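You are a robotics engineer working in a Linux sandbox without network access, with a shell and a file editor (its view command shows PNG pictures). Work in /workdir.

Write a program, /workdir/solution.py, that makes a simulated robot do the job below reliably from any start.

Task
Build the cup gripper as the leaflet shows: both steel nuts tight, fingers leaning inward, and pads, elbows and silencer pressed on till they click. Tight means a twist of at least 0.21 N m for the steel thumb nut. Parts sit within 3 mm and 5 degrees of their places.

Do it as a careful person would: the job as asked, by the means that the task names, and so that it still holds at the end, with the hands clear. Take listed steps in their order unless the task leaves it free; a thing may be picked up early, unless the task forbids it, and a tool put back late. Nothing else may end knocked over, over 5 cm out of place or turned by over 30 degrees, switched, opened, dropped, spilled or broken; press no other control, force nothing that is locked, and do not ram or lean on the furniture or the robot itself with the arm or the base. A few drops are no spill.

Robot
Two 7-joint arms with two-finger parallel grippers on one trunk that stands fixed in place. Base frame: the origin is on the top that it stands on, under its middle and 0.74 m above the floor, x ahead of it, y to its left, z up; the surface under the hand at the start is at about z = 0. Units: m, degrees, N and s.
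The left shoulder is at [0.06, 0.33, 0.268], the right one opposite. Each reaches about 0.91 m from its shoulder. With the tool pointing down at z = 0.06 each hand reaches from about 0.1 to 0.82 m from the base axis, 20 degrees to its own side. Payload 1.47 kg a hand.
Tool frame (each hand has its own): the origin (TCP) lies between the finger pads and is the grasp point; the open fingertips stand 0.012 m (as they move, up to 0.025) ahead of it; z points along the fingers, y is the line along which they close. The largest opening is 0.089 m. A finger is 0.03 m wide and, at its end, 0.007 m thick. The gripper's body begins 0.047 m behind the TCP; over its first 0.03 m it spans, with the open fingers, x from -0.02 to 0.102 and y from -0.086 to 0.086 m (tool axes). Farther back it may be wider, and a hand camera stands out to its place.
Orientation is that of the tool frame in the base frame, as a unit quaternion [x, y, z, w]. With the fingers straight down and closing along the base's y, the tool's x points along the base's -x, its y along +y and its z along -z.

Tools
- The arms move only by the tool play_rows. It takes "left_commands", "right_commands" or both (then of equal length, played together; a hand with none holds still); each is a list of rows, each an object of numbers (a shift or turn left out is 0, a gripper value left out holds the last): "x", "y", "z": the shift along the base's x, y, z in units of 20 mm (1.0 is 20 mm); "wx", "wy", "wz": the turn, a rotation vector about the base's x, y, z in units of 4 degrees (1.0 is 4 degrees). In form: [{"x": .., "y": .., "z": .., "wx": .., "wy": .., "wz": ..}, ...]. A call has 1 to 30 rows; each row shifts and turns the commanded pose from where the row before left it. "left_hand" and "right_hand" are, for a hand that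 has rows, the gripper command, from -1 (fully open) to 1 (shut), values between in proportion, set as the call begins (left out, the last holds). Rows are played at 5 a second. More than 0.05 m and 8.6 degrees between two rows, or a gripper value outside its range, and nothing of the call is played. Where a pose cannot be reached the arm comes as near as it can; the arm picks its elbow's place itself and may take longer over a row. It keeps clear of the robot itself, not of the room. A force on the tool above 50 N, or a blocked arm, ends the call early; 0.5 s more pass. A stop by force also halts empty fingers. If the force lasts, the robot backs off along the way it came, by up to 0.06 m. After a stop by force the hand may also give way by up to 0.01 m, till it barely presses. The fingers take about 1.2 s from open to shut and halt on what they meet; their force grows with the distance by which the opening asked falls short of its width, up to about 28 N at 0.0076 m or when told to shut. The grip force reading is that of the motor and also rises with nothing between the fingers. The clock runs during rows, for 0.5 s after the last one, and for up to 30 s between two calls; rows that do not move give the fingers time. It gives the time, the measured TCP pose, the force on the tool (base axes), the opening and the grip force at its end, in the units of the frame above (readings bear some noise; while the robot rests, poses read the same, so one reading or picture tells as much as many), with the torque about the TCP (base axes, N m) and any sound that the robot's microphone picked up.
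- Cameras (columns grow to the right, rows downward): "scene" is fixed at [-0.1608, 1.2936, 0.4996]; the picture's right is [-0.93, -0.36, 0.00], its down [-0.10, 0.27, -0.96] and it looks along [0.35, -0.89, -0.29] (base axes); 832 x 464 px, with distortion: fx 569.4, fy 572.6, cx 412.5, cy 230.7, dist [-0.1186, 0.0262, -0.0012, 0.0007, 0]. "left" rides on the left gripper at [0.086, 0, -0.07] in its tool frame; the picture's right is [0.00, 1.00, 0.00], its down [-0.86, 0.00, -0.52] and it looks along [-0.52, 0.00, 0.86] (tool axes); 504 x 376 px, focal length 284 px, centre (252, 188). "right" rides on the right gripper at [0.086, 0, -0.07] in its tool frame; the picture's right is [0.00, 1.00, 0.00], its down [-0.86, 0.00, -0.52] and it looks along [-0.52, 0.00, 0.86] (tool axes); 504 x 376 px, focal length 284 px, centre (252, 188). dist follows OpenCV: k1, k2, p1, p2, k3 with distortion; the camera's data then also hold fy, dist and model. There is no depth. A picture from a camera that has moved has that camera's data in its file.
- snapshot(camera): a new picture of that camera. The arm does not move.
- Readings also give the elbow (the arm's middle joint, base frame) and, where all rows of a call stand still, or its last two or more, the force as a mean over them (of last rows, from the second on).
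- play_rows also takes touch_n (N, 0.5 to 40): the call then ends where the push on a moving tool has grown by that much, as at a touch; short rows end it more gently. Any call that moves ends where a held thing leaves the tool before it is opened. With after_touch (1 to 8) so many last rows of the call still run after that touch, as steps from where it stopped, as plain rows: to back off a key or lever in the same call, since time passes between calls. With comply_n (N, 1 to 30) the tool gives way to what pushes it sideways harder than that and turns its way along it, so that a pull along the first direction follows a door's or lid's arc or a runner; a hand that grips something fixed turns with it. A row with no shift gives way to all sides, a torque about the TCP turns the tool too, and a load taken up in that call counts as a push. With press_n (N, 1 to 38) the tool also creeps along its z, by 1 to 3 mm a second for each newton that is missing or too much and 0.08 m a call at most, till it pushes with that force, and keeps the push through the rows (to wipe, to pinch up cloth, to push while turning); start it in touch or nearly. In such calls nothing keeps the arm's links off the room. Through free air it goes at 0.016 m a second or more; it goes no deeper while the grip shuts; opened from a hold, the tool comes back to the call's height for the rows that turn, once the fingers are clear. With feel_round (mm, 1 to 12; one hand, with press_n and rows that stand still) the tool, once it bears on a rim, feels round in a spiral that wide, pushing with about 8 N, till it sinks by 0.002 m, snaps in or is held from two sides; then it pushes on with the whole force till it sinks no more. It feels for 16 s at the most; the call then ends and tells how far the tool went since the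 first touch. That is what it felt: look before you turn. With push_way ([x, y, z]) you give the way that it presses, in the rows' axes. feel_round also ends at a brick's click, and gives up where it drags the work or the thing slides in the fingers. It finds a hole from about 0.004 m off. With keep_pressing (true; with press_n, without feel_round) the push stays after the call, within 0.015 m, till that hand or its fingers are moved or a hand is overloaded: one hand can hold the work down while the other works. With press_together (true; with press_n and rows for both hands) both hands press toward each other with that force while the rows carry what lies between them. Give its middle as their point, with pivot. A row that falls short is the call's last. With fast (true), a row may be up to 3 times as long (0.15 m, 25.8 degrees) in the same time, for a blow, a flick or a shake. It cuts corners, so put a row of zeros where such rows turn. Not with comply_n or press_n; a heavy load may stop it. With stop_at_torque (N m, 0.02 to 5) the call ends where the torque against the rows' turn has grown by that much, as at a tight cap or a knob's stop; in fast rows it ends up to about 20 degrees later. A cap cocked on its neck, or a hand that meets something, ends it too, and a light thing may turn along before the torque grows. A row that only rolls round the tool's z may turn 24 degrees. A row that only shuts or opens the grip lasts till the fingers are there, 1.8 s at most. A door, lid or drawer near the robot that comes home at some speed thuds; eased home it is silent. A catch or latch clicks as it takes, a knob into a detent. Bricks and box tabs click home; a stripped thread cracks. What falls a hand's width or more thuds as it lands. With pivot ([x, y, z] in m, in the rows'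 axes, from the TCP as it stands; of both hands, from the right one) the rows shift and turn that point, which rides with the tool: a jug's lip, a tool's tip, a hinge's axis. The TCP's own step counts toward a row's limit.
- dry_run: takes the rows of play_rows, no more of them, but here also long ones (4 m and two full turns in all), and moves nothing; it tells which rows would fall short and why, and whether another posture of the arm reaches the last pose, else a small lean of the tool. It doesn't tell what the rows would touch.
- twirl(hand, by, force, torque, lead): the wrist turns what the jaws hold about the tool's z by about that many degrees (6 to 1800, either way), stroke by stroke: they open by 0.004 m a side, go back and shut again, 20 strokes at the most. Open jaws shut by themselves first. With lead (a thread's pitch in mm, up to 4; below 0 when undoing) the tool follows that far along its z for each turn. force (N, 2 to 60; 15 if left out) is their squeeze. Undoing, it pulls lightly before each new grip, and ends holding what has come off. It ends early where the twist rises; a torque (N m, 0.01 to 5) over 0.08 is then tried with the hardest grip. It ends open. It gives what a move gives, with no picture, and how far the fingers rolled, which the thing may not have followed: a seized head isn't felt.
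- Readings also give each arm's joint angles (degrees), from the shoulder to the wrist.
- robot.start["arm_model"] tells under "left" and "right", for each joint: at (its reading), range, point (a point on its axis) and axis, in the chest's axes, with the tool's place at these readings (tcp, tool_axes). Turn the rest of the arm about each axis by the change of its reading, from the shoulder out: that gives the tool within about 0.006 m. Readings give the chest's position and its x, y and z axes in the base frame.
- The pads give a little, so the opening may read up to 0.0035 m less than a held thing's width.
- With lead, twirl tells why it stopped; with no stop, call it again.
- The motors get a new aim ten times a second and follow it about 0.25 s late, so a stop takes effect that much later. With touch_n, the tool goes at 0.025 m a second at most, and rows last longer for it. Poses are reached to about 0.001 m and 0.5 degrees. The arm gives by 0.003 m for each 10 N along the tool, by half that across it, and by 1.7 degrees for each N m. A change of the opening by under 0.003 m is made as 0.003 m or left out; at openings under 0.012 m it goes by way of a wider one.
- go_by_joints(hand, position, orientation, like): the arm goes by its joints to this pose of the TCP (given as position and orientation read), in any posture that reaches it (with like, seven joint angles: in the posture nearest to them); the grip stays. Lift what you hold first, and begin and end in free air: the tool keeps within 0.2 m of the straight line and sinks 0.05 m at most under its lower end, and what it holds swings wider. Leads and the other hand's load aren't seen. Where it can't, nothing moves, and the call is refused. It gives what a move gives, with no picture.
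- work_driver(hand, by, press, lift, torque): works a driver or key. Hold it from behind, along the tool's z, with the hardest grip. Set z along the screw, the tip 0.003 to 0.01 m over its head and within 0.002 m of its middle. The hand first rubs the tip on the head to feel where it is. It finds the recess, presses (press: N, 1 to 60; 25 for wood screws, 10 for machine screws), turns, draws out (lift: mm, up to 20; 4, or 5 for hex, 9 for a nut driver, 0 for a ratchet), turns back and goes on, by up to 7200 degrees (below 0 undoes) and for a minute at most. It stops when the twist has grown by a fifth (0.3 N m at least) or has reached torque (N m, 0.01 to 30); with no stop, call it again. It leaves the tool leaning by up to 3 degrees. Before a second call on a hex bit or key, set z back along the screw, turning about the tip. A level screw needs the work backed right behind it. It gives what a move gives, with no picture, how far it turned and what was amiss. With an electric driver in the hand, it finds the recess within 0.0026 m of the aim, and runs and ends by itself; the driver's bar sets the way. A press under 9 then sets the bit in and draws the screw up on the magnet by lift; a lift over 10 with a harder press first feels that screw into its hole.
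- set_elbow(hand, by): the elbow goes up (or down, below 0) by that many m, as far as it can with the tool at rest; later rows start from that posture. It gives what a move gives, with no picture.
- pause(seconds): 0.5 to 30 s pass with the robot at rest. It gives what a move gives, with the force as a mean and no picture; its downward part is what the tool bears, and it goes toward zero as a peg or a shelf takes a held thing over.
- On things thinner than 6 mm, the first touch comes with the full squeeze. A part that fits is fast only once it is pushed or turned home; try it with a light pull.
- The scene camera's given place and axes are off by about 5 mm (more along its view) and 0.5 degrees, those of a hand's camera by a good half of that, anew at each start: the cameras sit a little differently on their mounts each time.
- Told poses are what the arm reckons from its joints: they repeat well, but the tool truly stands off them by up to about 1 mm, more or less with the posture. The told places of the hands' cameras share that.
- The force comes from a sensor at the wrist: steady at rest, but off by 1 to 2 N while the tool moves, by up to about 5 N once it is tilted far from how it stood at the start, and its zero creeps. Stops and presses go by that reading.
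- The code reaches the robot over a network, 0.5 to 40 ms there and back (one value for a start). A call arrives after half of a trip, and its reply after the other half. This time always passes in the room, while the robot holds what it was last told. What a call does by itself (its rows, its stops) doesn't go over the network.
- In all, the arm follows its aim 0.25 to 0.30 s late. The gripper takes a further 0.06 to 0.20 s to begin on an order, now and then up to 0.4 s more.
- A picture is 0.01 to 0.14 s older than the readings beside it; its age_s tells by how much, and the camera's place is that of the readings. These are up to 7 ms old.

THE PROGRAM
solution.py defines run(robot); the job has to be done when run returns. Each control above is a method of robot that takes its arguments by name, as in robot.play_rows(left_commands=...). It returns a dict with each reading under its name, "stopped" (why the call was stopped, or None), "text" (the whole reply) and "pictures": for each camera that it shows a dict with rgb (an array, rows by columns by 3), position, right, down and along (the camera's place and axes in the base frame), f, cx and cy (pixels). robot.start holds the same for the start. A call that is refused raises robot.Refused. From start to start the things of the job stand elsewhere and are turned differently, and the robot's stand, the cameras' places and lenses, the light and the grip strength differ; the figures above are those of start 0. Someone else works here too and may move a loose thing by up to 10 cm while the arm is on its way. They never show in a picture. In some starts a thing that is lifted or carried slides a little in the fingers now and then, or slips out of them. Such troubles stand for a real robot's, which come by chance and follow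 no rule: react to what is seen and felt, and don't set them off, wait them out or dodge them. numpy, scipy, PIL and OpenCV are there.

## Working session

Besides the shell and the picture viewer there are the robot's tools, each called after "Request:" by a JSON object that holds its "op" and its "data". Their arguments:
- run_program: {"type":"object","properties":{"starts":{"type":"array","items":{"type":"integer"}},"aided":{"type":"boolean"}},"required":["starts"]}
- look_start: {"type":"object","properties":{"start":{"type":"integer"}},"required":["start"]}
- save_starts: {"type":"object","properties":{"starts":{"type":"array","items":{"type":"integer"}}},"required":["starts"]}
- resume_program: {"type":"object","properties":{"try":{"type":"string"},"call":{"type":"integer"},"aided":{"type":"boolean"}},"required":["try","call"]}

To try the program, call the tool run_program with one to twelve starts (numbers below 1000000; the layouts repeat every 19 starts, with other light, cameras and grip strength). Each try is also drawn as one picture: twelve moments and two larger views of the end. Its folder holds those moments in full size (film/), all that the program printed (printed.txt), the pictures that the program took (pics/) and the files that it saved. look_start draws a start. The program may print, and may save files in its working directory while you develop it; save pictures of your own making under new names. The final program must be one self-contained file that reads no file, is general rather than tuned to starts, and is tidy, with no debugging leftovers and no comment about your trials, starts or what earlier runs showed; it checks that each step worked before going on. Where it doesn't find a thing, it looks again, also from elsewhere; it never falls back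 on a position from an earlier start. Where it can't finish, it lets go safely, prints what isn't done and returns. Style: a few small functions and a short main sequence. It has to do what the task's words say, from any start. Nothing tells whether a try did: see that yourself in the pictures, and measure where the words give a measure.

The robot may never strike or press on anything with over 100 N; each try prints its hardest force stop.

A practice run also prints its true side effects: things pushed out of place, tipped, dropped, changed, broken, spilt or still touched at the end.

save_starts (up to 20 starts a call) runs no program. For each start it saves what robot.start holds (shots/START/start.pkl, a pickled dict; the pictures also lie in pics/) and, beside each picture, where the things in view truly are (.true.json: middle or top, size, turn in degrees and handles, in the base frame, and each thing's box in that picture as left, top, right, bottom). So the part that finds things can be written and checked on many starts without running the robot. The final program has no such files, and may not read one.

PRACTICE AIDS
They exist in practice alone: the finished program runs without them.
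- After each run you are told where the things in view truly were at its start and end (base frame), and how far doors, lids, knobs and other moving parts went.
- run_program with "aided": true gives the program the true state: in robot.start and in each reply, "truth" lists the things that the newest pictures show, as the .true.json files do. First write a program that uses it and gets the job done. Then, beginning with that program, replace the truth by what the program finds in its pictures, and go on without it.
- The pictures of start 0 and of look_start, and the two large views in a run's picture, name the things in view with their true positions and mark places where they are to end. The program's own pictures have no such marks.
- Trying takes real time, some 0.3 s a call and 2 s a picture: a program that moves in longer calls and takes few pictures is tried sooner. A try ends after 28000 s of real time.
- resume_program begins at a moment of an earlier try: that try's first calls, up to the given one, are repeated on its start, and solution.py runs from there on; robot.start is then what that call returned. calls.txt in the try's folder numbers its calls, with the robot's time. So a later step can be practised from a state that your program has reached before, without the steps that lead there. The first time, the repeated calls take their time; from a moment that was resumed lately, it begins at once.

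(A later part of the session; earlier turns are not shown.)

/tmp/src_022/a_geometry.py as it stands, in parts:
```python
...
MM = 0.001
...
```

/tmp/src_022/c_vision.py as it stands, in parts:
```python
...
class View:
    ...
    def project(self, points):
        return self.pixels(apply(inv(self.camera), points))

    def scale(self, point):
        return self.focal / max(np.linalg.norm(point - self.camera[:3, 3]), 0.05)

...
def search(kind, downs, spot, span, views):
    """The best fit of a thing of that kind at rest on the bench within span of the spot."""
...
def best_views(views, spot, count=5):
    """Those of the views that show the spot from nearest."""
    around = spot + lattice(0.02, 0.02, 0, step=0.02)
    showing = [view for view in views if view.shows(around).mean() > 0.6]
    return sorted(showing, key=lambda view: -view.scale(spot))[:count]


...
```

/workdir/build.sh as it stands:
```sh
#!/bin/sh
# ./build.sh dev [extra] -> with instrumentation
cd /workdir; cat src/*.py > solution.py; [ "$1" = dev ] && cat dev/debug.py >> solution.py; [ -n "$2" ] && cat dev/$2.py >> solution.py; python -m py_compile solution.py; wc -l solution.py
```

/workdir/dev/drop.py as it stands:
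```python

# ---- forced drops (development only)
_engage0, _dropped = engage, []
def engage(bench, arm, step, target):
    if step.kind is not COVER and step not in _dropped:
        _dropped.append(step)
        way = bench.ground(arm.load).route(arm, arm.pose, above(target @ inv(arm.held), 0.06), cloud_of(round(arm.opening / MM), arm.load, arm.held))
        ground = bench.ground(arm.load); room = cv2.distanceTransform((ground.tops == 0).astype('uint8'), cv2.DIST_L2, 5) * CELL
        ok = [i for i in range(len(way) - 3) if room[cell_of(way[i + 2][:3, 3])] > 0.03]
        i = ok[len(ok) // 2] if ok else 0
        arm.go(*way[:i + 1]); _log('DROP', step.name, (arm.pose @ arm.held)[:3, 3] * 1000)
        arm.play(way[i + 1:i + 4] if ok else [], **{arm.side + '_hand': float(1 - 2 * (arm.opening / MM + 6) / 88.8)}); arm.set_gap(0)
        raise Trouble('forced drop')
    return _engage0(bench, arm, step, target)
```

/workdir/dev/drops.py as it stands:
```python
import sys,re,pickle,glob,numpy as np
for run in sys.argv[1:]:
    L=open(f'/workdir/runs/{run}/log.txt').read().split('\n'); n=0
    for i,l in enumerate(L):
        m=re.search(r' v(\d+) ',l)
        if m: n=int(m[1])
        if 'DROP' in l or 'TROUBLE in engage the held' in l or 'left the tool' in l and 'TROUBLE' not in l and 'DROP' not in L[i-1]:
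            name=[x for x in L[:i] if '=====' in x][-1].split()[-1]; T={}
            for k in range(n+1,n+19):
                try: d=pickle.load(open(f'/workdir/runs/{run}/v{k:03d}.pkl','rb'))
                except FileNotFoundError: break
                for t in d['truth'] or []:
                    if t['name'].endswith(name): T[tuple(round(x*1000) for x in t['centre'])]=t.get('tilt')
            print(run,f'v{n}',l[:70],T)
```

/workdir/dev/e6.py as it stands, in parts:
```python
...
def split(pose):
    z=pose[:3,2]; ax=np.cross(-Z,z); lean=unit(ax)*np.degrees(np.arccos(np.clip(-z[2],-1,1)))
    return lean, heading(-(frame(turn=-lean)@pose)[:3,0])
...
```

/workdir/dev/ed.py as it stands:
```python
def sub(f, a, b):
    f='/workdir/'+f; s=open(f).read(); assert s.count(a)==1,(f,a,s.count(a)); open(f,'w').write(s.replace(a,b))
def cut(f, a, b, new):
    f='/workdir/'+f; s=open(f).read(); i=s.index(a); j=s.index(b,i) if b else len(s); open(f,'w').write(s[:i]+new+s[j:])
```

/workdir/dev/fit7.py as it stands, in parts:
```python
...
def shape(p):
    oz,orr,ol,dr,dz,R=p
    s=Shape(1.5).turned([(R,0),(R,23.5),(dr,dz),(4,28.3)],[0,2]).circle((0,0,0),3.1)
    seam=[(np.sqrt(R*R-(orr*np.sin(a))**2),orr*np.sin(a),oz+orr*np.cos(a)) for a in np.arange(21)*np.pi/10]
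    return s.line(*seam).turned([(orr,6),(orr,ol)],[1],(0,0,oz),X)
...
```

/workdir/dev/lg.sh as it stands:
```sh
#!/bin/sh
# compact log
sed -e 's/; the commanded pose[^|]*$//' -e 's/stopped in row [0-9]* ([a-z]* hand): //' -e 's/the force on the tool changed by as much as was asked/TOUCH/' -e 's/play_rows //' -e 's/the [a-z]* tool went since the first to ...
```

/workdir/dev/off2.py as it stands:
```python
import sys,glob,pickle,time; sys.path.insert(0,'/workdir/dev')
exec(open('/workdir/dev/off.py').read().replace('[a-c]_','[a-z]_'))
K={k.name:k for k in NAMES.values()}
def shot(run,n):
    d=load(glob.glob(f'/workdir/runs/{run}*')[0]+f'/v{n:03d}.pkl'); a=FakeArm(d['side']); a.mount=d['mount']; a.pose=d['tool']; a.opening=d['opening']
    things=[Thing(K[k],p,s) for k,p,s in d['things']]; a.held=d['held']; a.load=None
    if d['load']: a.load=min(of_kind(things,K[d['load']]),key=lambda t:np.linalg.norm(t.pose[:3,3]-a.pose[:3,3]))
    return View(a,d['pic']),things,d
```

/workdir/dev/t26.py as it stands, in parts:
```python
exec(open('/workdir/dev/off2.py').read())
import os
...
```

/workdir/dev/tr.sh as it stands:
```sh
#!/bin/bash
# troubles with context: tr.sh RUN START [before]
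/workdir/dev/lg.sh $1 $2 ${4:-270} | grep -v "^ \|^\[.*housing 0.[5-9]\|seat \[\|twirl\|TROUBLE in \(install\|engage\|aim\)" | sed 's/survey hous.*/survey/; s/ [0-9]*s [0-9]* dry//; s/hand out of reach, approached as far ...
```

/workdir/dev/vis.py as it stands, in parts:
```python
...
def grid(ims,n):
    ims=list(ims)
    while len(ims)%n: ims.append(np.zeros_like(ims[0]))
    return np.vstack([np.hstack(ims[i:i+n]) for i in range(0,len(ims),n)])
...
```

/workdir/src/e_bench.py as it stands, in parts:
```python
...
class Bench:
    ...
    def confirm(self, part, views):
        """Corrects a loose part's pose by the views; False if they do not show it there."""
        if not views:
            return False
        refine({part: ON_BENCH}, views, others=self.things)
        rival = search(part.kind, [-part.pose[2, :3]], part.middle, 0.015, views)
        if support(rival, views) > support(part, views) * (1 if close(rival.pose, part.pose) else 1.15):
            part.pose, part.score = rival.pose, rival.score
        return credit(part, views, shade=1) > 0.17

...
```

View /workdir/m1.png

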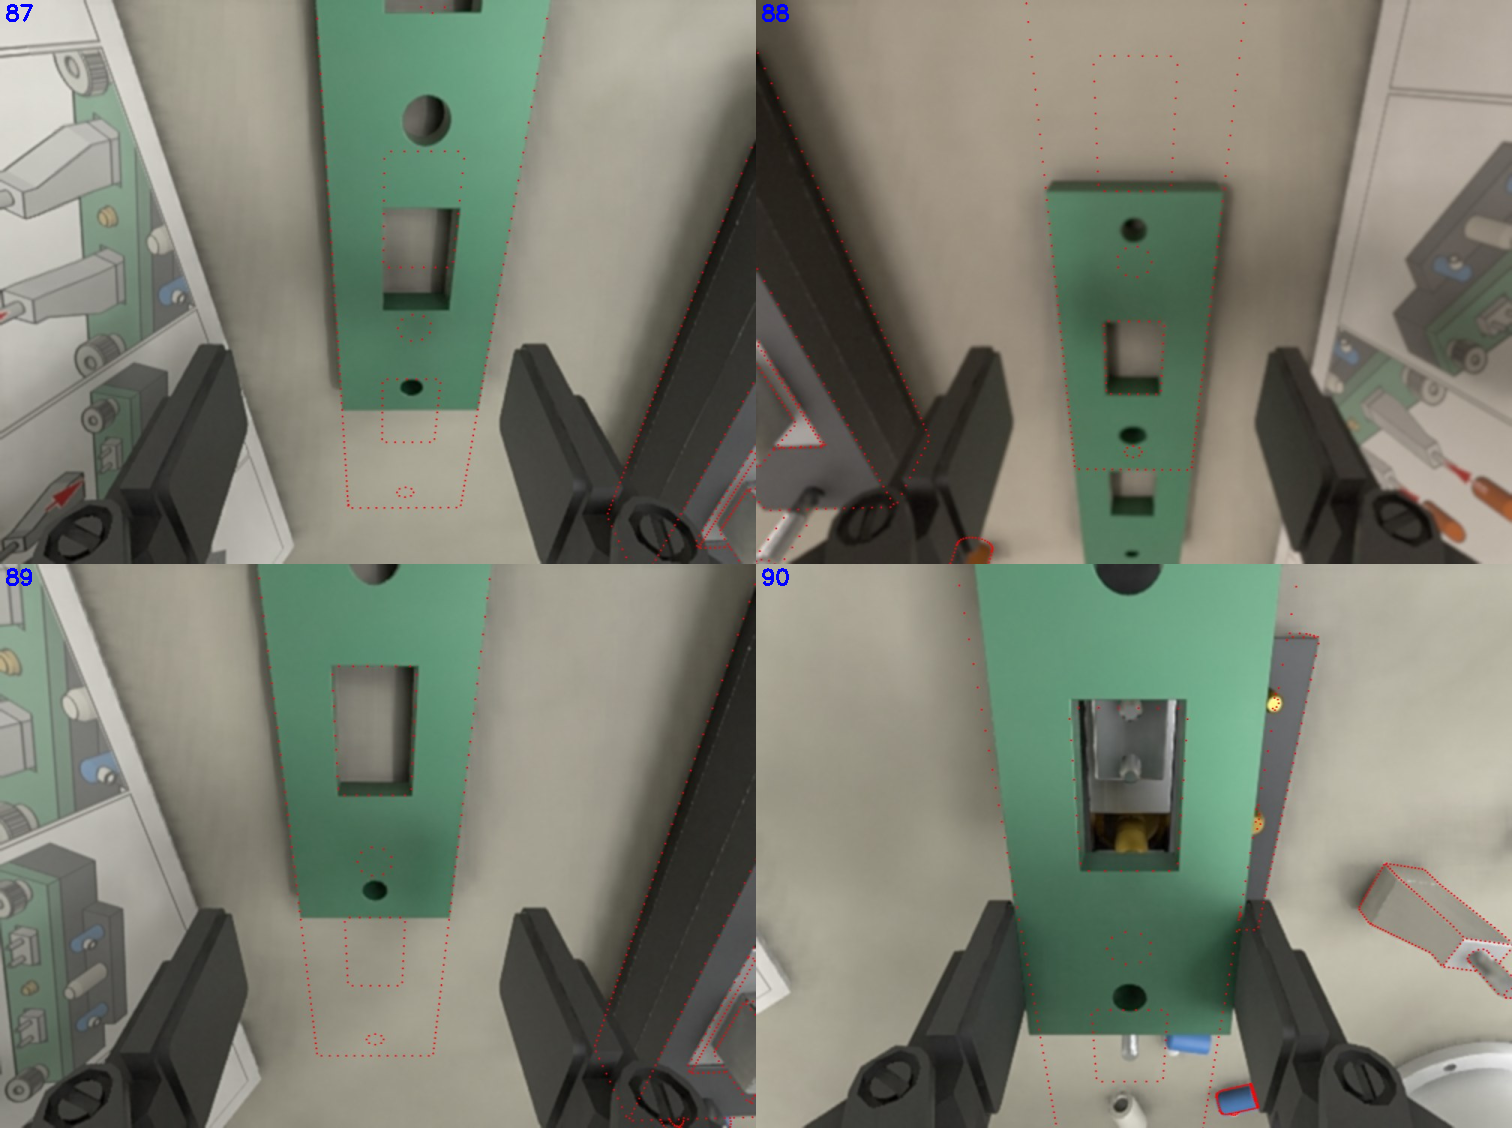

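```bash
cd /workdir && dev/lg.sh 023 24 420 | awk '/DROP right nut/,0' | grep -v "housing 0.[5-9]" | head -5;  dev/lg.sh 023 24 200 | awk '/cover does not go on/,/===== right nut/' | grep -v "housing 0.[5-9]" | head -12; dev/lg.sh 023 34 170 | grep -v "housing 0.[5-9]\|twirl\|seat\|is_on\|TOUCH\|TROUBLE in en" | sed 's/ pick \[.*//; s/\[[-0-9 ]*\] elbow//; s/survey.*/survey/' | awk '/DROP piston/,/===== silencer/' | grep -v "=====\|load\|release"
```

```text
[1034.3 c603] DROP right nut [169.9 -92.2 44.2]
[1134.3 c658] v171 housing 0.46 [0.5 0.4 0.4] [-0.1 -0.1 -0. ] z 0.1
[1134.3 c658] survey hous(288,85 0.46) leaf(610,3 0.86) pad(332,-130 0.44) pad(260,-228 0.36) elbo(270,257 0.58) elbo(226,331 0.63) fing(169,137 0.56) fing(100,98 0.57) nut(142,-199 0.42) sile(307,345 0.60) nut(211,-85 0.37)
[1134.3 c678] move nut [ 142.2 -198.9 10.2] right stage [ 418. -196. 0.] up=True w30 pitch -35 skew 0 cost 2.4 pick [159.6 58.4 38.7 16.4 -9.9 33.6] place [386.2 21. 38.8 39. -22.1 27.2] 7s 20 dry
[1159.6 c683] v172 confirm nut True 0.29 [-0.4 0.2 -0.2] [ 0. -0. -0.]
[ 825.4 c471] TROUBLE in engage the cover does not go on
[ 837.6 c479] {'touch_n': 2} pos [440.2 71.4 24.5] F [-0.6, -0.1, -1.4] open 0.056 | TOUCH
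[ 837.6 c479] release [-0.2 -0.4 1.2] [ 34 19 0 131 2 29 -58] elbow
[ 931.5 c530] survey hous(288,85 0.68) cove(441,72 0.47) leaf(610,3 0.86) pad(332,-130 0.44) pad(260,-228 0.44) elbo(270,257 0.63) elbo(226,331 0.60) fing(168,137 0.53) fing(99,99 0.59) nut(142,-199 0
[ 931.5 c532] move cover [440.7 71.6 5.4] right FINAL w56 pitch 0 skew 0 cost 0.0 pick [553.3 46.5 23.6 43.2 0. 0. ] place [482.7 59.2 60. 30.7 -0.1 -0.1] 0s 2 dry
[ 947.8 c537] v140 confirm cover True 0.41 [-0. 0.1 0.3] [0. 0. 0.]
[ 957.1 c544] picked True opening 56.0 [ 36 28 12 108 -7 44 -39] elbow
[ 960.5 c546] v141 load 0.06 [ 0. -0. 6.7] [-0. 0. 0.1]
[ 960.5 c546] seat [306.7 85.2 36. ] parent 0.60
[ 962.7 c548] {'touch_n': 4} pos [306.7 86. 116.3] F [0.3, 0.7, -3.6] open 0.056 | TOUCH
[ 962.7 c549] v142 load 0.10 [-0. -0. -0.2] [0. 0. 0.1]
[ 962.7 c549] is_on False [-0. -0.2 49.6]
[ 146.1 c64] DROP piston [376.2 282.7 46.9]
[ 243.5 c118] survey
[ 243.5 c120] move piston [354.6 335.4 11.6] left stage [433.6 293.3 17.4] up=False w12 pitch 0 skew 0 cost 9.8
[ 261.6 c124] v38 confirm piston True 0.34 [-0.2 -0.6 0. ] [ 0. 0. -1.1]
[ 270.2 c131] picked True opening 12.3 
[ 295.2 c145] move piston [414. 282. 11.3] right stage [ 304. -176. 0.] up=True w12 pitch 55 skew 0 cost 2.2
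[ 308.2 c150] v39 confirm piston True 0.42 [1.2 4.5 0.1] [0. 0. 3.1]
[ 317.0 c157] picked True opening 11.9 
[ 344.9 c172] move piston [ 304. -176. 23.5] left FINAL w12 pitch 0 skew 0 cost 0.0
[ 356.9 c177] v40 confirm piston True 0.47 [-0.3 -1.2 0.3] [-0. -0. -0.]
[ 365.6 c184] picked True opening 11.9 
[ 376.9 c193] {'press_n': 9} pos [307.6 34.3 64.5] F [-0.8, 0.9, 0.6] open 0.0119 | 
[ 380.0 c197] done True piston 0.38 [0.2 0.3 0.3] 
[ 380.0 c199] move jaw [ 170.2 -161. 20.3] left FINAL w22 pitch 0 skew 0 cost 0.0
[ 386.2 c203] v44 confirm jaw True 0.56 [ 0.2 0.1 -0.1] [ 0. -0. 0.4]
[ 395.1 c210] picked True opening 22.0 
[ 396.6 c211] DROP right jaw [ 215.7 -166.6 44.9]
[ 497.9 c266] survey
[ 497.9 c268] move jaw [ 348.1 -365.7 20.6] right FINAL w22 pitch 0 skew 0 cost 0.7
[ 518.0 c272] v63 confirm jaw True 0.48 [ 0.4 -0.2 -0.2] [ 0. 0. -0.1]
[ 527.1 c279] picked True opening 22.0 
[ 542.2 c289] {'press_n': 9} pos [307.4 -8.8 63.8] F [-4.9, -5.8, 12.5] open 0.022 | 
[ 547.9 c295] done True right jaw 0.58 [ 0.1 -0.9 1. ] yaw 0.0
[ 559.6 c300] move jaw [ 186.1 -182.9 12.4] left stage [ 270.9 -196.4 17.2] up=False w30 pitch 0 skew 0 cost 12.6
[ 573.0 c305] v67 confirm jaw True 0.55 [ 0.2 -0.8 -0.2] [-0.1 -0. 0.1]
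[ 582.2 c312] picked True opening 30.1 
[ 614.5 c329] move jaw [ 290. -190. 12.4] left stage [ 296.1 -189.1 3.5] up=True w30 pitch 55 skew 0 cost 5.8
[ 627.8 c334] v68 confirm jaw True 0.61 [0.4 0.1 0.4] [-0. 0.1 0.9]
[ 637.3 c341] picked True opening 30.1 
[ 665.7 c356] move jaw [ 294.1 -185.6 20.2] right FINAL w22 pitch 0 skew 0 cost 0.2
[ 675.1 c361] v69 confirm jaw False 0.03 [11.5 22.1 0. ] [ 0. 0. 145.4]
[ 675.1 c361] TROUBLE in pick_up the jaw is not where it was
[ 766.3 c410] survey
[ 766.3 c412] move jaw [ 245.2 -261. 21. ] left FINAL w22 pitch 0 skew 0 cost 0.7
[ 790.8 c417] v88 confirm jaw True 0.60 [ 0.6 -0.2 -0.6] [-0.1 -0.1 0.2]
[ 799.7 c424] picked True opening 22.0 
[ 801.7 c425] DROP left jaw [ 281. -220.7 49.5]
[ 903.2 c480] survey
[ 903.2 c482] move jaw [ 276.8 -216.9 20.8] right FINAL w22 pitch 0 skew 0 cost 0.3
[ 922.9 c487] v107 confirm jaw True 0.54 [-0.3 -0. -0.9] [-0.1 -0. 0.2]
[ 931.8 c494] picked True opening 22.0 
[ 950.7 c508] done True left jaw 0.60 [-0. 2.1 0.9] yaw -0.1
[ 961.6 c513] move cover [440.8 9.6 6.5] left FINAL w56 pitch 0 skew 0 cost 1.0
[ 972.6 c518] v110 confirm cover True 0.83 [-0.2 -0. 0.5] [ 0. 0. -0.]
[ 982.2 c525] picked True opening 56.0 
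[ 995.1 c536] done True cover 0.78 [-0.1 -0.2 0.8] yaw 0.1
[ 995.1 c539] move nut [ 192.5 -250.2 10.3] left FINAL w30 pitch 0 skew 0 cost 2.4
[1002.1 c543] v113 confirm nut True 0.28 [ 0.7 -0.1 -0.2] [-0. -0. -0.]
[1011.1 c550] picked True opening 30.1 
[1013.0 c551] DROP right nut [ 269.5 -226.1 52.9]
[1114.1 c606] survey
[1114.1 c608] move nut [ 26.2 -132. 10.4] left FINAL w30 pitch 0 skew 0 cost 4.1
[1134.5 c613] v132 confirm nut True 0.56 [ 0.7 -0. -0.2] [ 0. -0. -0.]
[1143.1 c620] picked True opening 30.1 
[1325.0 c635] done True right nut 0.59 [ 0.3 -0. -0.8] 
[1339.1 c641] move nut [ 167.6 -348.1 10.3] right stage [ 283.1 -234.9 14.7] up=False w30 pitch 55 skew 0 cost 11.4
[1348.2 c645] v135 confirm nut True 0.51 [ 0.6 0.2 -0.2] [0. 0. 0.]
[1356.8 c652] picked True opening 29.7 
[1374.1 c664] move nut [ 278. -226. 14.7] right stage [ 196. -132. 0.] up=True w30 pitch -35 skew 0 cost 1.3
[1390.7 c669] v136 confirm nut True 0.43 [-0.2 -2.2 -0.5] [-0. -0. 6.1]
[1399.3 c676] picked True opening 28.7 
[1427.4 c692] move nut [ 196. -132. 10.2] left FINAL w30 pitch 0 skew 0 cost 0.0
[1441.1 c697] v137 confirm nut True 0.47 [ 0.7 -0.8 -0.1] [ 0. 0. -0.]
[1449.9 c704] picked True opening 30.1 
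[1451.1 c705] DROP left nut [ 218. -133.7 45.5]
[1552.1 c760] survey
[1552.1 c762] move nut [ 180.4 -148.6 10.4] right stage [428. -73.8 14.7] up=False w30 pitch 55 skew 0 cost 8.2
[1572.7 c767] v156 confirm nut True 0.47 [ 0.2 0.2 -0.3] [0. 0. 0.]
[1581.7 c774] picked True opening 29.0 
[1600.2 c787] move nut [428. -84. 14.7] right stage [ 196. -132. 0.] up=True w30 pitch -35 skew 0 cost 1.6
[1617.0 c792] v157 confirm nut True 0.37 [-0.2 0.8 -0.1] [-0. 0. -0.3]
[1625.8 c799] picked True opening 28.7 
[1656.0 c816] move nut [ 196. -132. 10.2] left FINAL w30 pitch 0 skew 0 cost 0.0
[1669.6 c821] v158 confirm nut True 0.28 [ 0.1 -0.4 -0.2] [ 0. -0. 0.]
[1678.2 c828] picked True opening 30.1 
[1861.3 c843] done True left nut 0.55 [ 0.3 -0.4 0.4] 
```

```bash
cd /workdir && cat > dev/see.py <<'E'
# see.py RUN first last x y [half_mm]: crops round a bench spot in the nearest views
import sys,cv2,numpy as np,glob,pickle
exec(open('/workdir/dev/off2.py').read())
from vis import grid
run=sys.argv[1]; p=np.array([*map(float,sys.argv[4:6]),10])*MM; half=float(sys.argv[6]) if len(sys.argv)>6 else 40
S=[shot(run,n)+(n,) for n in range(int(sys.argv[2]),int(sys.argv[3])+1)]
best=best_views([s[0] for s in S],p,4); ims=[]
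for v,things,d,n in S:
    if v not in best: continue
    c=v.project(p); k=360/(2*v.scale(p)*half*MM); M=np.array([[k,0,180-k*c[0]],[0,k,180-k*c[1]]])
    im=cv2.warpAffine(d['pic']['rgb'][:,:,::-1],M,(360,360),flags=cv2.INTER_CUBIC); im=(255*(im/255)**0.7).astype('uint8')
    cv2.putText(im,str(n),(5,20),0,0.5,(255,0,0),1); ims.append(im)
cv2.imwrite('/workdir/m1.png',grid(ims,4))
E
python dev/see.py 023_start34 188 205 305 -92; python - <<'E'
import re,glob,collections,numpy as np
D=collections.defaultdict(list);L=collections.defaultdict(list);C=collections.defaultdict(list)
for f in glob.glob('/workdir/runs/02[123]*/log.txt'):
    if '023_start24' in f: continue
    last=None
    for l in open(f):
        if '=====' in l: k=l.split()[-1]
        m=re.search(r'done \w+ .*? (\d\.\d\d) ',l)
        if m: D[k].append(float(m[1]))
        m=re.search(r' load (\d\.\d\d) ',l)
        if m: last=float(m[1])
        if ' seat ' in l: L[k].append(last)
        m=re.search(r'confirm (\w+) True (\d\.\d\d)',l)
        if m: C[m[1]].append(float(m[2]))
for n,X in (('done',D),('load',L),('confirm',C)):
    for k,v in X.items(): print(n,k,len(v),sorted(v)[:4],np.median(v))
E
```

```text
done piston 10 [0.24, 0.25, 0.28, 0.3] 0.315
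done jaw 20 [0.48, 0.5, 0.52, 0.52] 0.575
done cover 10 [0.65, 0.7, 0.7, 0.71] 0.725
done nut 18 [0.37, 0.37, 0.39, 0.43] 0.485
done silencer 8 [0.58, 0.6, 0.61, 0.63] 0.69
done elbow 15 [0.35, 0.4, 0.42, 0.47] 0.5
done finger 14 [0.17, 0.41, 0.42, 0.43] 0.49
done pad 14 [0.42, 0.43, 0.44, 0.44] 0.57
load piston 10 [0.27, 0.28, 0.29, 0.33] 0.33999999999999997
load jaw 20 [0.29, 0.3, 0.31, 0.31] 0.43
load cover 10 [0.54, 0.6, 0.6, 0.6] 0.605
load nut 17 [0.21, 0.22, 0.22, 0.31] 0.4
load silencer 8 [0.43, 0.44, 0.6, 0.64] 0.645
load elbow 14 [0.35, 0.35, 0.37, 0.42] 0.505
load finger 14 [0.33, 0.4, 0.41, 0.43] 0.48
load pad 13 [0.04, 0.13, 0.16, 0.18] 0.2
confirm piston 13 [0.29, 0.34, 0.38, 0.42] 0.42
confirm jaw 32 [0.38, 0.42, 0.45, 0.47] 0.535
confirm cover 10 [0.78, 0.8, 0.81, 0.81] 0.815
confirm nut 26 [0.28, 0.28, 0.28, 0.32] 0.385
confirm silencer 24 [0.52, 0.55, 0.56, 0.59] 0.68
confirm elbow 43 [0.36, 0.38, 0.44, 0.46] 0.58
confirm finger 19 [0.4, 0.52, 0.53, 0.54] 0.6
confirm pad 15 [0.35, 0.36, 0.36, 0.4] 0.5
```

View /workdir/m1.png

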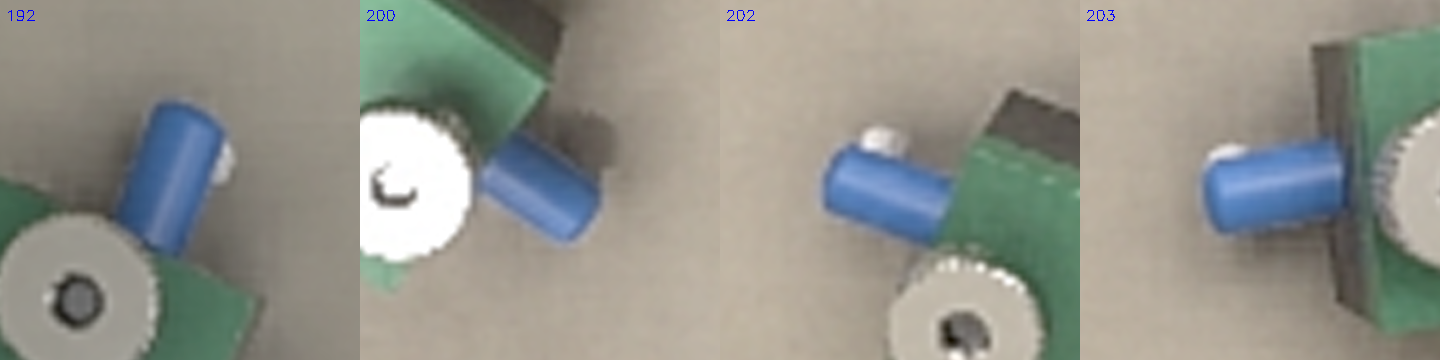

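```bash
cd /workdir && python - <<'E'
exec(open('/workdir/dev/ed.py').read())
sub('src/e_bench.py',"part.middle, 0.015, views)","part.middle, part.kind.shape.radius, views)")
E
grep -H "done .* finger 0.17" runs/02[123]*/log.txt; for r in runs/022_start{0,35,23,32}; do grep "done" $r/log.txt | awk '{printf "%s ", $0}' | sed 's/\[ *[0-9.]* c[0-9]*\]//g; s/done True//g; s/  */ /g; s/right /r/g; s/left /l/g'; echo; done
```

```text
runs/021_start0/log.txt:[1194.3 c518]   done True left finger 0.17 [-0.5 -1.3 -0.5] yaw -0.7
 piston 0.30 [ 0.2 -0.1 0.1] rjaw 0.57 [ 0. -0.6 1. ] yaw -0.2 ljaw 0.62 [0. 1.7 0.9] yaw -0.1 cover 0.70 [-0.7 -0.7 1. ] yaw 0.1 rnut 0.37 [-0.2 -0.6 -1. ] lnut 0.56 [ 0.3 -0.4 0.1] silencer 0.61 [ 0.5 0. -0.4] relbow 0.50 [ 0. 0.1 -0.5] yaw 4.3 lelbow 0.55 [-0.2 -0.2 -0.3] yaw -0.3 rfinger 0.49 [-0.1 -1. 1.9] yaw -0.4 lfinger 0.54 [-0.2 1.6 1. ] yaw 0.1 rpad 0.64 [ 1. -1.3 -0.6] lpad 0.42 [-0.2 0.7 -1. ] 
 piston 0.44 [-0. -0.2 0.2] rjaw 0.52 [-0.3 -1.1 1.2] yaw 0.1 ljaw 0.48 [-0.1 2.3 1.5] yaw 0.2 cover 0.74 [-0.1 -0.5 1.1] yaw 0.2 rnut 0.53 [ 0.2 0.5 -0.2] lnut 0.63 [ 0.3 -0.6 0.5] silencer 0.60 [ 0.1 -0.1 -0.3] relbow 0.50 [-0.5 -0.2 -0.7] yaw -0.8 lelbow 0.53 [-0.2 -0.1 -0.6] yaw 0.1 rfinger 0.51 [0.1 0.2 2.3] yaw -0.2 lfinger 0.41 [-0.3 0.9 1.5] yaw 0.0 rpad 0.65 [ 0.4 -1.2 -0.5] lpad 0.44 [ 0.1 -0.6 -0.6] 
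 piston 0.39 [-0. -0.1 0.2] rjaw 0.52 [-0.2 0.8 1.7] yaw 0.0 ljaw 0.61 [0.1 1.8 2.1] yaw -0.0 cover 0.76 [ 0.3 -0.4 0.9] yaw -0.0 rnut 0.49 [ 0.2 -1. -1.7] lnut 0.56 [ 0.5 -0.5 0.4] silencer 0.58 [ 0.2 0.1 -0.4] relbow 0.62 [ 0.1 0. -0.4] yaw -0.5 lelbow 0.47 [-0.4 -0.1 -0.7] yaw -0.0 rfinger 0.46 [-0.4 -0.2 2. ] yaw -1.0 lfinger 0.55 [-0. -0.6 1.5] yaw -0.2 rpad 0.61 [ 1.3 -0.5 -1.2] lpad 0.68 [-0.4 -0.2 -1.3] 
 piston 0.32 [-0.5 0.6 0.8] rjaw 0.61 [ 0.1 -0.8 0.2] yaw 0.0 ljaw 0.55 [0. 1.4 1.2] yaw 0.1 cover 0.71 [-0.3 -0.7 0.5] yaw 0.1 rnut 0.48 [ 0.7 0.3 -0.4] lnut 0.44 [ 0.2 0.4 -0.8] silencer 0.81 [ 0.4 0.1 -0.3] relbow 0.50 [ 0. 0.1 -0.5] yaw 0.1 lelbow 0.52 [-0.2 -0.1 -0.6] yaw -1.4 rfinger 0.55 [0.4 1. 2.2] yaw -0.4 lfinger 0.43 [-0.1 0.9 -0.1] yaw 0.2 rpad 0.67 [ 1.1 -0.6 -0.4] lpad 0.54 [ 0.6 0.9 -0.4] 
```

```bash
cd /workdir && sed -i 's/if step.kind is not COVER and/if step.kind in (ELBOW, FINGER, PAD) and/' dev/drop.py && ./build.sh dev drop
```

```text
1570 solution.py
```

Request:
{"op": "run_program", "data": {"starts": [24,25,26,27], "aided": true}}

```text
start 24: the program ran to its end; ended at 1680 s after 827 calls; force stops 0; side effects: none; picture: runs/024_start24/film.png
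truly, at the start (base frame, m): wedge piston middle [0.254, 0.405, 0.024], turned -176.0 degrees; sliding jaw middle [0.268, -0.069, 0.021], turned 158.0 degrees; cup finger middle [0.169, 0.137, 0.038], turned 82.0 degrees; sliding jaw middle [0.381, 0.051, 0.021], turned -95.0 degrees; cup finger middle [0.1, 0.099, 0.038], turned 29.0 degrees; guide cover middle [0.454, 0.042, 0.006], turned 87.0 degrees; finger pad middle [0.26, -0.228, 0.013], turned -103.0 degrees; finger pad middle [0.333, -0.13, 0.013], turned 123.0 degrees; steel thumb nut middle [0.105, -0.085, 0.011], turned 144.0 degrees; air elbow middle [0.226, 0.331, 0.007], turned 106.0 degrees; steel thumb nut middle [0.142, -0.199, 0.011], turned -176.0 degrees; air elbow middle [0.27, 0.257, 0.007], turned 72.0 degrees; air silencer middle [0.307, 0.345, 0.01], turned 110.0 degrees; cavity half middle [0.342, 0.487, 0.044], turned -90.0 degrees; cavity half middle [0.437, 0.487, 0.044], turned -90.0 degrees; cavity half middle [0.342, 0.562, 0.044], turned 90.0 degrees
truly, at the end (base frame, m): wedge piston middle [0.306, 0.085, 0.03], turned 64.0 degrees; sliding jaw middle [0.307, 0.125, 0.045], turned 90.0 degrees; cup finger middle [0.169, 0.137, 0.038], turned 82.0 degrees; sliding jaw middle [0.306, 0.045, 0.045], turned -90.0 degrees; cup finger middle [0.1, 0.099, 0.038], turned 29.0 degrees; guide cover middle [0.307, 0.085, 0.042], turned 90.0 degrees; finger pad middle [0.26, -0.228, 0.013], turned -103.0 degrees; finger pad middle [0.333, -0.13, 0.013], turned 123.0 degrees; steel thumb nut middle [0.306, -0.015, 0.058], turned 153.0 degrees; air elbow middle [0.252, 0.038, 0.03], turned -90.0 degrees; steel thumb nut middle [0.307, 0.185, 0.058], turned -139.0 degrees; air elbow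 middle [0.22, 0.107, 0.007], turned 180.0 degrees; air silencer middle [0.256, 0.086, 0.034], turned -132.0 degrees; cavity half middle [0.342, 0.562, 0.044], turned 90.0 degrees; guide bush middle [0.407, 0.675, 0.05], turned -90.0 degrees; core pin middle [0.407, 0.725, 0.072], turned -90.0 degrees
right elbow: the elbow is not where it was
right elbow: forced drop
left elbow: the fingers missed the elbow
left elbow: forced drop
Not done: left elbow, right finger, left finger, right pad, left pad

start 25: the program ran to its end; ended at 3009 s after 1486 calls; force stops 0; side effects: none; picture: runs/024_start25/film.png
truly, at the start (base frame, m): wedge piston middle [0.244, 0.386, 0.024], turned 170.0 degrees; sliding jaw middle [0.177, -0.116, 0.021], turned -91.0 degrees; cup finger middle [0.123, -0.032, 0.038], turned 176.0 degrees; sliding jaw middle [0.234, -0.236, 0.021], turned 4.0 degrees; cup finger middle [0.081, -0.105, 0.038], turned -142.0 degrees; guide cover middle [0.371, 0.082, 0.006], turned 76.0 degrees; finger pad middle [0.426, -0.064, 0.013], turned -24.0 degrees; finger pad middle [0.369, -0.221, 0.013], turned -57.0 degrees; steel thumb nut middle [0.354, -0.118, 0.011], turned -79.0 degrees; air elbow middle [0.296, 0.269, 0.007], turned 151.0 degrees; steel thumb nut middle [0.249, -0.122, 0.011], turned -113.0 degrees; air elbow middle [0.229, 0.23, 0.007], turned -107.0 degrees; air silencer middle [0.091, 0.181, 0.01], turned -85.0 degrees; gripper leaflet middle [0.57, 0.124, 0.133], turned -87.0 degrees; cavity half middle [0.387, 0.486, 0.044], turned -90.0 degrees; cavity half middle [0.387, 0.562, 0.044], turned 90.0 degrees
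truly, at the end (base frame, m): wedge piston middle [0.257, 0.085, 0.03], turned -144.0 degrees; sliding jaw middle [0.257, 0.046, 0.045], turned -90.0 degrees; cup finger middle [0.257, 0.129, 0.092], turned 90.0 degrees; sliding jaw middle [0.257, 0.127, 0.045], turned 90.0 degrees; cup finger middle [0.257, 0.043, 0.092], turned -90.0 degrees; guide cover middle [0.257, 0.085, 0.042], turned 90.0 degrees; finger pad middle [0.383, -0.041, 0.011], turned 151.0 degrees; finger pad middle [0.257, 0.051, 0.125], turned -17.0 degrees; steel thumb nut middle [0.257, 0.185, 0.058], turned -56.0 degrees; air elbow middle [0.203, 0.037, 0.03], turned -90.0 degrees; steel thumb nut middle [0.257, -0.015, 0.058], turned -134.0 degrees; air elbow middle [0.203, 0.133, 0.03], turned -90.0 degrees; air silencer middle [0.207, 0.085, 0.034], turned -98.0 degrees; cavity half middle [0.292, 0.562, 0.044], turned 90.0 degrees; guide bush middle [0.357, 0.675, 0.05], turned -90.0 degrees; core pin middle [0.357, 0.725, 0.072], turned -90.0 degrees
piston: the left arm fell short of its aim
right elbow: forced drop
left elbow: forced drop
left elbow: the elbow is not where it was
right finger: forced drop
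left finger: forced drop
right pad: forced drop
left pad: no arm can carry the pad
left pad: no arm can carry the pad
left pad: no arm can carry the pad
left pad: no arm can carry the pad
left pad: no arm can carry the pad
left pad: no arm can carry the pad
left pad: no arm can carry the pad
left pad: no arm can carry the pad
Not done: left pad

start 26: the program ran to its end; ended at 1489 s after 694 calls; force stops 0; side effects: none; picture: runs/024_start26/film.png
truly, at the start (base frame, m): wedge piston middle [0.255, 0.111, 0.024], turned -114.0 degrees; sliding jaw middle [0.156, -0.166, 0.021], turned 43.0 degrees; cup finger middle [0.337, -0.364, 0.038], turned 2.0 degrees; sliding jaw middle [0.179, -0.29, 0.021], turned 2.0 degrees; cup finger middle [0.277, -0.32, 0.038], turned -17.0 degrees; guide cover middle [0.426, -0.151, 0.006], turned -89.0 degrees; finger pad middle [0.246, -0.266, 0.013], turned -80.0 degrees; finger pad middle [0.226, -0.432, 0.013], turned -5.0 degrees; steel thumb nut middle [0.442, -0.418, 0.011], turned 92.0 degrees; air elbow middle [0.406, 0.094, 0.007], turned -168.0 degrees; steel thumb nut middle [0.306, -0.457, 0.011], turned 52.0 degrees; air elbow middle [0.193, -0.014, 0.007], turned -161.0 degrees; gripper leaflet middle [0.614, -0.143, 0.133], turned -87.0 degrees; gripper housing middle [0.288, -0.115, 0.032], turned -90.0 degrees; cavity half middle [0.342, 0.287, 0.044], turned -90.0 degrees; cavity half middle [0.437, 0.287, 0.044], turned -90.0 degrees
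truly, at the end (base frame, m): wedge piston middle [0.307, -0.115, 0.03], turned -129.0 degrees; sliding jaw middle [0.307, -0.156, 0.045], turned -90.0 degrees; cup finger middle [0.337, -0.364, 0.038], turned 2.0 degrees; sliding jaw middle [0.307, -0.074, 0.045], turned 90.0 degrees; cup finger middle [0.277, -0.32, 0.038], turned -17.0 degrees; guide cover middle [0.306, -0.115, 0.042], turned -90.0 degrees; finger pad middle [0.246, -0.266, 0.013], turned -80.0 degrees; finger pad middle [0.226, -0.432, 0.013], turned -5.0 degrees; steel thumb nut middle [0.307, -0.215, 0.058], turned 129.0 degrees; air elbow middle [0.253, -0.163, 0.03], turned -89.0 degrees; steel thumb nut middle [0.307, -0.015, 0.058], turned 37.0 degrees; air elbow middle [0.196, -0.119, 0.007], turned 60.0 degrees; air silencer middle [0.257, -0.115, 0.034], turned -116.0 degrees; core pin middle [0.407, 0.575, 0.072], turned -90.0 degrees; core pin middle [0.407, 0.525, 0.072], turned -90.0 degrees; mould base middle [0.282, 0.55, 0.082], turned -90.0 degrees
right elbow: forced drop
left elbow: forced drop
Not done: left elbow, right finger, left finger, right pad, left pad

start 27: the program ran to its end; ended at 2814 s after 1375 calls; force stops 0; side effects: none; picture: runs/024_start27/film.png
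truly, at the start (base frame, m): wedge piston middle [0.3, 0.289, 0.024], turned 124.0 degrees; sliding jaw middle [0.37, -0.145, 0.021], turned 9.0 degrees; cup finger middle [0.293, -0.263, 0.038], turned -10.0 degrees; sliding jaw middle [0.215, -0.288, 0.021], turned 114.0 degrees; cup finger middle [0.167, -0.053, 0.038], turned 77.0 degrees; guide cover middle [0.354, 0.106, 0.006], turned -84.0 degrees; finger pad middle [0.257, -0.192, 0.013], turned 77.0 degrees; finger pad middle [0.304, -0.054, 0.013], turned -160.0 degrees; steel thumb nut middle [0.074, -0.101, 0.011], turned -53.0 degrees; air elbow middle [0.355, 0.292, 0.007], turned 53.0 degrees; steel thumb nut middle [0.231, -0.063, 0.011], turned -57.0 degrees; air elbow middle [0.442, 0.275, 0.007], turned 103.0 degrees; air silencer middle [0.343, 0.368, 0.01], turned 121.0 degrees; gripper leaflet middle [0.563, 0.024, 0.133], turned -91.0 degrees; cavity half middle [0.387, 0.536, 0.044], turned -90.0 degrees; cavity half middle [0.387, 0.612, 0.044], turned 90.0 degrees
truly, at the end (base frame, m): cup finger middle [0.256, 0.179, 0.092], turned 91.0 degrees; sliding jaw middle [0.256, 0.176, 0.045], turned 90.0 degrees; cup finger middle [0.256, 0.091, 0.092], turned -89.0 degrees; guide cover middle [0.256, 0.135, 0.042], turned -90.0 degrees; finger pad middle [0.257, 0.17, 0.125], turned 146.0 degrees; finger pad middle [0.256, 0.1, 0.125], turned -144.0 degrees; steel thumb nut middle [0.256, 0.235, 0.058], turned -45.0 degrees; air elbow middle [0.203, 0.087, 0.03], turned -90.0 degrees; steel thumb nut middle [0.257, 0.035, 0.058], turned -79.0 degrees; air elbow middle [0.202, 0.183, 0.03], turned -89.0 degrees; air silencer middle [0.206, 0.135, 0.034], turned -161.0 degrees; cavity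 half middle [0.292, 0.612, 0.044], turned 90.0 degrees; cavity half middle [0.292, 0.536, 0.044], turned -90.0 degrees; cavity half middle [0.387, 0.612, 0.044], turned 90.0 degrees; cavity half middle [0.387, 0.536, 0.044], turned -90.0 degrees; guide bush middle [0.357, 0.725, 0.05], turned -90.0 degrees
right elbow: forced drop
left elbow: forced drop
right finger: forced drop
left finger: no arm can carry the finger
left finger: no arm can carry the finger
left finger: no arm can carry the finger
left finger: no arm can carry the finger
left finger: forced drop
right pad: forced drop
left pad: forced drop
The gripper is built.
```

```bash
cd /workdir; python dev/drops.py 024_start24 024_start25 024_start26 024_start27 | cut -c1-220; cat > dev/sh.sh <<'E'
#!/bin/bash
# short log: sh.sh RUN START
/workdir/dev/lg.sh $1 $2 ${3:-400} | grep -v "housing 0.[5-9]\|twirl\|seat\|is_on True\|TOUCH\|TROUBLE in en\|press_n\|release\| load " | sed 's/ pick \[.*//; s/\[[-0-9 ]*\] elbow//; s/survey hous.*/survey/; s/hand out of reach, approached as far as the arm can//'
E
chmod +x dev/sh.sh; dev/sh.sh 024 24 | awk '/===== right elbow/,0' | head -50; dev/tr.sh 024 25 3 | head -8
```

```text
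024_start24 v64 [1013.3 c451] DROP right elbow [437.3 230.8  51.6] {(448, 201, 7): 91, (270, 257, 7): 91}
024_start24 v109 [1457.8 c707] DROP left elbow [400.1 253.3  47.7] {(252, 38, 30): 0, (449, 241, 14): 180}
024_start25 v62 [1021.4 c399] DROP right elbow [382.7  72.5  45.4] {(366, 45, 7): 91, (229, 230, 7): 91}
024_start25 v88 [1396.7 c607] DROP left elbow [382.1 141.3  44.7] {(203, 37, 30): 0, (365, 141, 14): 0}
024_start25 v129 [1681.7 c762] DROP right finger [136.9 -29.4  44.5] {(191, -20, 16): 87, (81, -105, 38): 0}
024_start25 v153 [1969.5 c918] DROP left finger [330.1 -94.3  51.7] {(344, -160, 16): 87, (257, 43, 92): 0}
024_start25 v176 [2185.9 c1042] DROP right pad [393.7 -31.9  71.7] {(446, -41, 11): 89, (369, -221, 13): 0}
024_start26 v49 [1002.9 c415] DROP right elbow [392.   28.5  49.7] {(439, -67, 7): 91, (193, -14, 7): 91}
024_start26 v74 [1307.6 c592] DROP left elbow [351.5 122.4  50.1] {(253, -163, 30): 0, (390, 127, 14): 180}
024_start27 v44 [ 900.4 c341] DROP right elbow [366.  170.7  49. ] {(355, 292, 7): 91, (386, 150, 7): 91}
024_start27 v70 [1213.4 c518] DROP left elbow [380.1 165.3  45.3] {(203, 87, 30): 0, (393, 134, 7): 91}
024_start27 v94 [1471.8 c668] DROP right finger [ 301.3 -219.3   53.4] {(307, -242, 11): 90, (167, -53, 38): 0}
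024_start27 v208 [2183.3 c1023] DROP left finger [ 379.5 -120.2   68.3] {(377, -100, 38): 0, (256, 91, 92): 0}
024_start27 v230 [2362.7 c1123] DROP right pad [ 266.1 -168.6   53.2] {(225, -201, 11): 90, (304, -54, 13): 0}
024_start27 v255 [2656.9 c1286] DROP left pad [304.1 -91.4  44.5] {(307, -82, 13): 0, (256, 100, 125): 0}
[ 831.8 c356] ===== right elbow
[ 831.8 c358] move elbow [226.5 331.5 7. ] left stage [381.5 292. 0. ] up=True w25 pitch 55 skew -12 cost 9.6
[ 845.9 c361] ELBOW left [0.1141, 0.592, 0.3999] [90.3, -64.0, -86.2, 131.4, -25.0, 110.9, -126.5]
[ 847.4 c363] v44 confirm elbow True 0.73 [ 0.3 -0.4 0. ] [-0. 0. 1.1]
[ 851.7 c366] ELBOW left [0.1299, 0.6051, 0.3572] [94.0, -69.6, -105.2, 136.3, -41.1, 98.1, -128.6]
[ 856.4 c370] picked True opening 25.6 
[ 886.0 c385] move elbow [378. 290. 14.1] left FINAL w16 pitch 0 skew 0 cost 3.0
[ 894.2 c389] v45 confirm elbow False 0.01 [-20.8 16.7 0. ] [-0. -0. 5.]
[ 894.2 c389] TROUBLE in pick_up the elbow is not where it was
[ 984.5 c437] survey
[ 984.5 c439] move elbow [457.1 305.6 14.2] left FINAL w16 pitch 0 skew 0 cost 3.0
[1002.3 c443] v64 confirm elbow True 0.62 [-0.1 -0. -0.1] [ 0. -0. 0.6]
[1011.3 c450] picked True opening 16.0 
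[1013.3 c451] DROP right elbow [437.3 230.8 51.6]
[1110.3 c506] survey
[1110.3 c508] move elbow [448.5 200.5 7.1] left stage [405.8 245.8 7.8] up=False w25 pitch 20 skew 0 cost 11.3
[1135.0 c512] v83 confirm elbow True 0.69 [ 0. 0.1 -0. ] [ 0. -0. -0.6]
[1144.0 c519] picked True opening 24.5 
[1157.3 c531] move elbow [418. 254. 7.1] left stage [421.5 252. 0. ] up=True w25 pitch 55 skew 0 cost 5.6
[1175.5 c536] v84 confirm elbow True 0.72 [ 0.1 -0.8 0. ] [-0. 0. -0.1]
[1184.2 c543] picked True opening 24.5 
[1201.2 c555] move elbow [418. 254. 14.2] left FINAL w16 pitch 0 skew 0 cost 3.0
[1208.8 c559] v85 confirm elbow True 0.70 [1. 0.1 0. ] [ 0. -0. -1.3]
[1217.5 c566] picked True opening 16.0 
[1237.6 c581] done True right elbow 0.57 [-0. 0.2 -0.1] yaw -0.3
[1237.6 c581] ===== left elbow
[1237.6 c583] move elbow [270.2 257.2 7.3] left stage [410. 270. 0.] up=True w25 pitch 55 skew 36 cost 12.2
[1248.8 c587] v88 confirm elbow True 0.70 [ 0.6 -0.5 0.1] [-0. 0. 0.7]
[1256.6 c593] TROUBLE in pick_up the fingers missed the elbow
[1354.4 c645] v106 housing 0.48 [ 0.2 -0.1 -0.5] [ 0.1 0. -0.1] z 0.1
[1354.4 c645] survey
[1354.4 c647] move elbow [263.6 254.3 7.3] left stage [399.5 283.2 7.8] up=False w25 pitch 0 skew 0 cost 11.8
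[1375.8 c652] v107 confirm elbow True 0.66 [ 0.4 0. -0.2] [ 0. -0. -0.]
[1384.6 c659] picked True opening 24.5 
[1398.3 c671] move elbow [406. 270. 7.1] left stage [410. 270. 0.] up=True w25 pitch 55 skew 0 cost 5.7
[1414.0 c676] v108 confirm elbow True 0.65 [-0.7 0.6 0. ] [ 0. 0. -0.2]
[1422.7 c683] picked True opening 24.5 
[1439.9 c695] move elbow [406. 270. 14.2] left FINAL w16 pitch 0 skew 0 cost 3.1
[1447.7 c699] v109 confirm elbow True 0.64 [ 0.1 -0.8 0. ] [-0. -0. 0.8]
[1456.4 c706] picked True opening 16.0 
[1457.8 c707] DROP left elbow [400.1 253.3 47.7]
[1555.1 c762] survey
[1555.1 c764] move elbow [449.1 239.2 14.4] right FINAL w16 pitch 0 skew 0 cost 4.6
[1576.7 c769] v128 confirm elbow True 0.40 [ 0.9 0.9 -0.2] [ -0. -0. -175.3]
[1576.7 c769] picked False opening 30.4 
[1588.2 c774] move elbow [442.2 241.8 14.2] left FINAL w16 pitch 0 skew 0 cost 4.1
[1597.1 c778] v129 confirm elbow True 0.29 [-3.2 0.7 0.2] [ -0. -0. -176.3]
[1597.1 c778] picked False opening 29.5 
[1597.1 c780] move elbow [446.9 241.4 14.4] left FINAL w16 pitch 0 skew 0 cost 3.6
[1600.5 c784] v130 confirm elbow True 0.29 [-0.3 -0.5 -0.1] [-0. 0. 0.3]
[ 95.6 c51] move piston [244. 386.6 23.8] left FINAL w12 pitch 0 skew 0 cost 1.5 pick [192.6 17.1 58.2 72.4 0. 0. ] place [314.3 -51.2 64.3 6.2 0.1 -0.2]
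[ 125.0 c55] v19 confirm piston True 0.51 [ 0.2 -0. 0.3] [ 0. -0. -0.]
[ 128.8 c58] {'touch_n': 5} pos [245.2 387. 76.2] F [0.4, 0.0, 0.0] open 0.026 | left : row 2 (row 2: the arm would meet the robot's body; short by 0.003 m and 0.0 degrees)
[ 128.8 c58] TROUBLE in pick_up the left arm fell short of its aim
--
[1497.8 c662] survey
[1497.8 c664] move elbow [365. 140.7 14.4] right FINAL w16 pitch 0 skew 0 cost 3.5 pick [563.4 56.7 33.2 127.7 0. 0. ] place [486.3 72.3 49.3 107.6 0. 0. ]
[1520.2 c669] v107 confirm elbow False 0.62 [ 0.1 -0.1 -0.1] [-0. -0. 1.]
```

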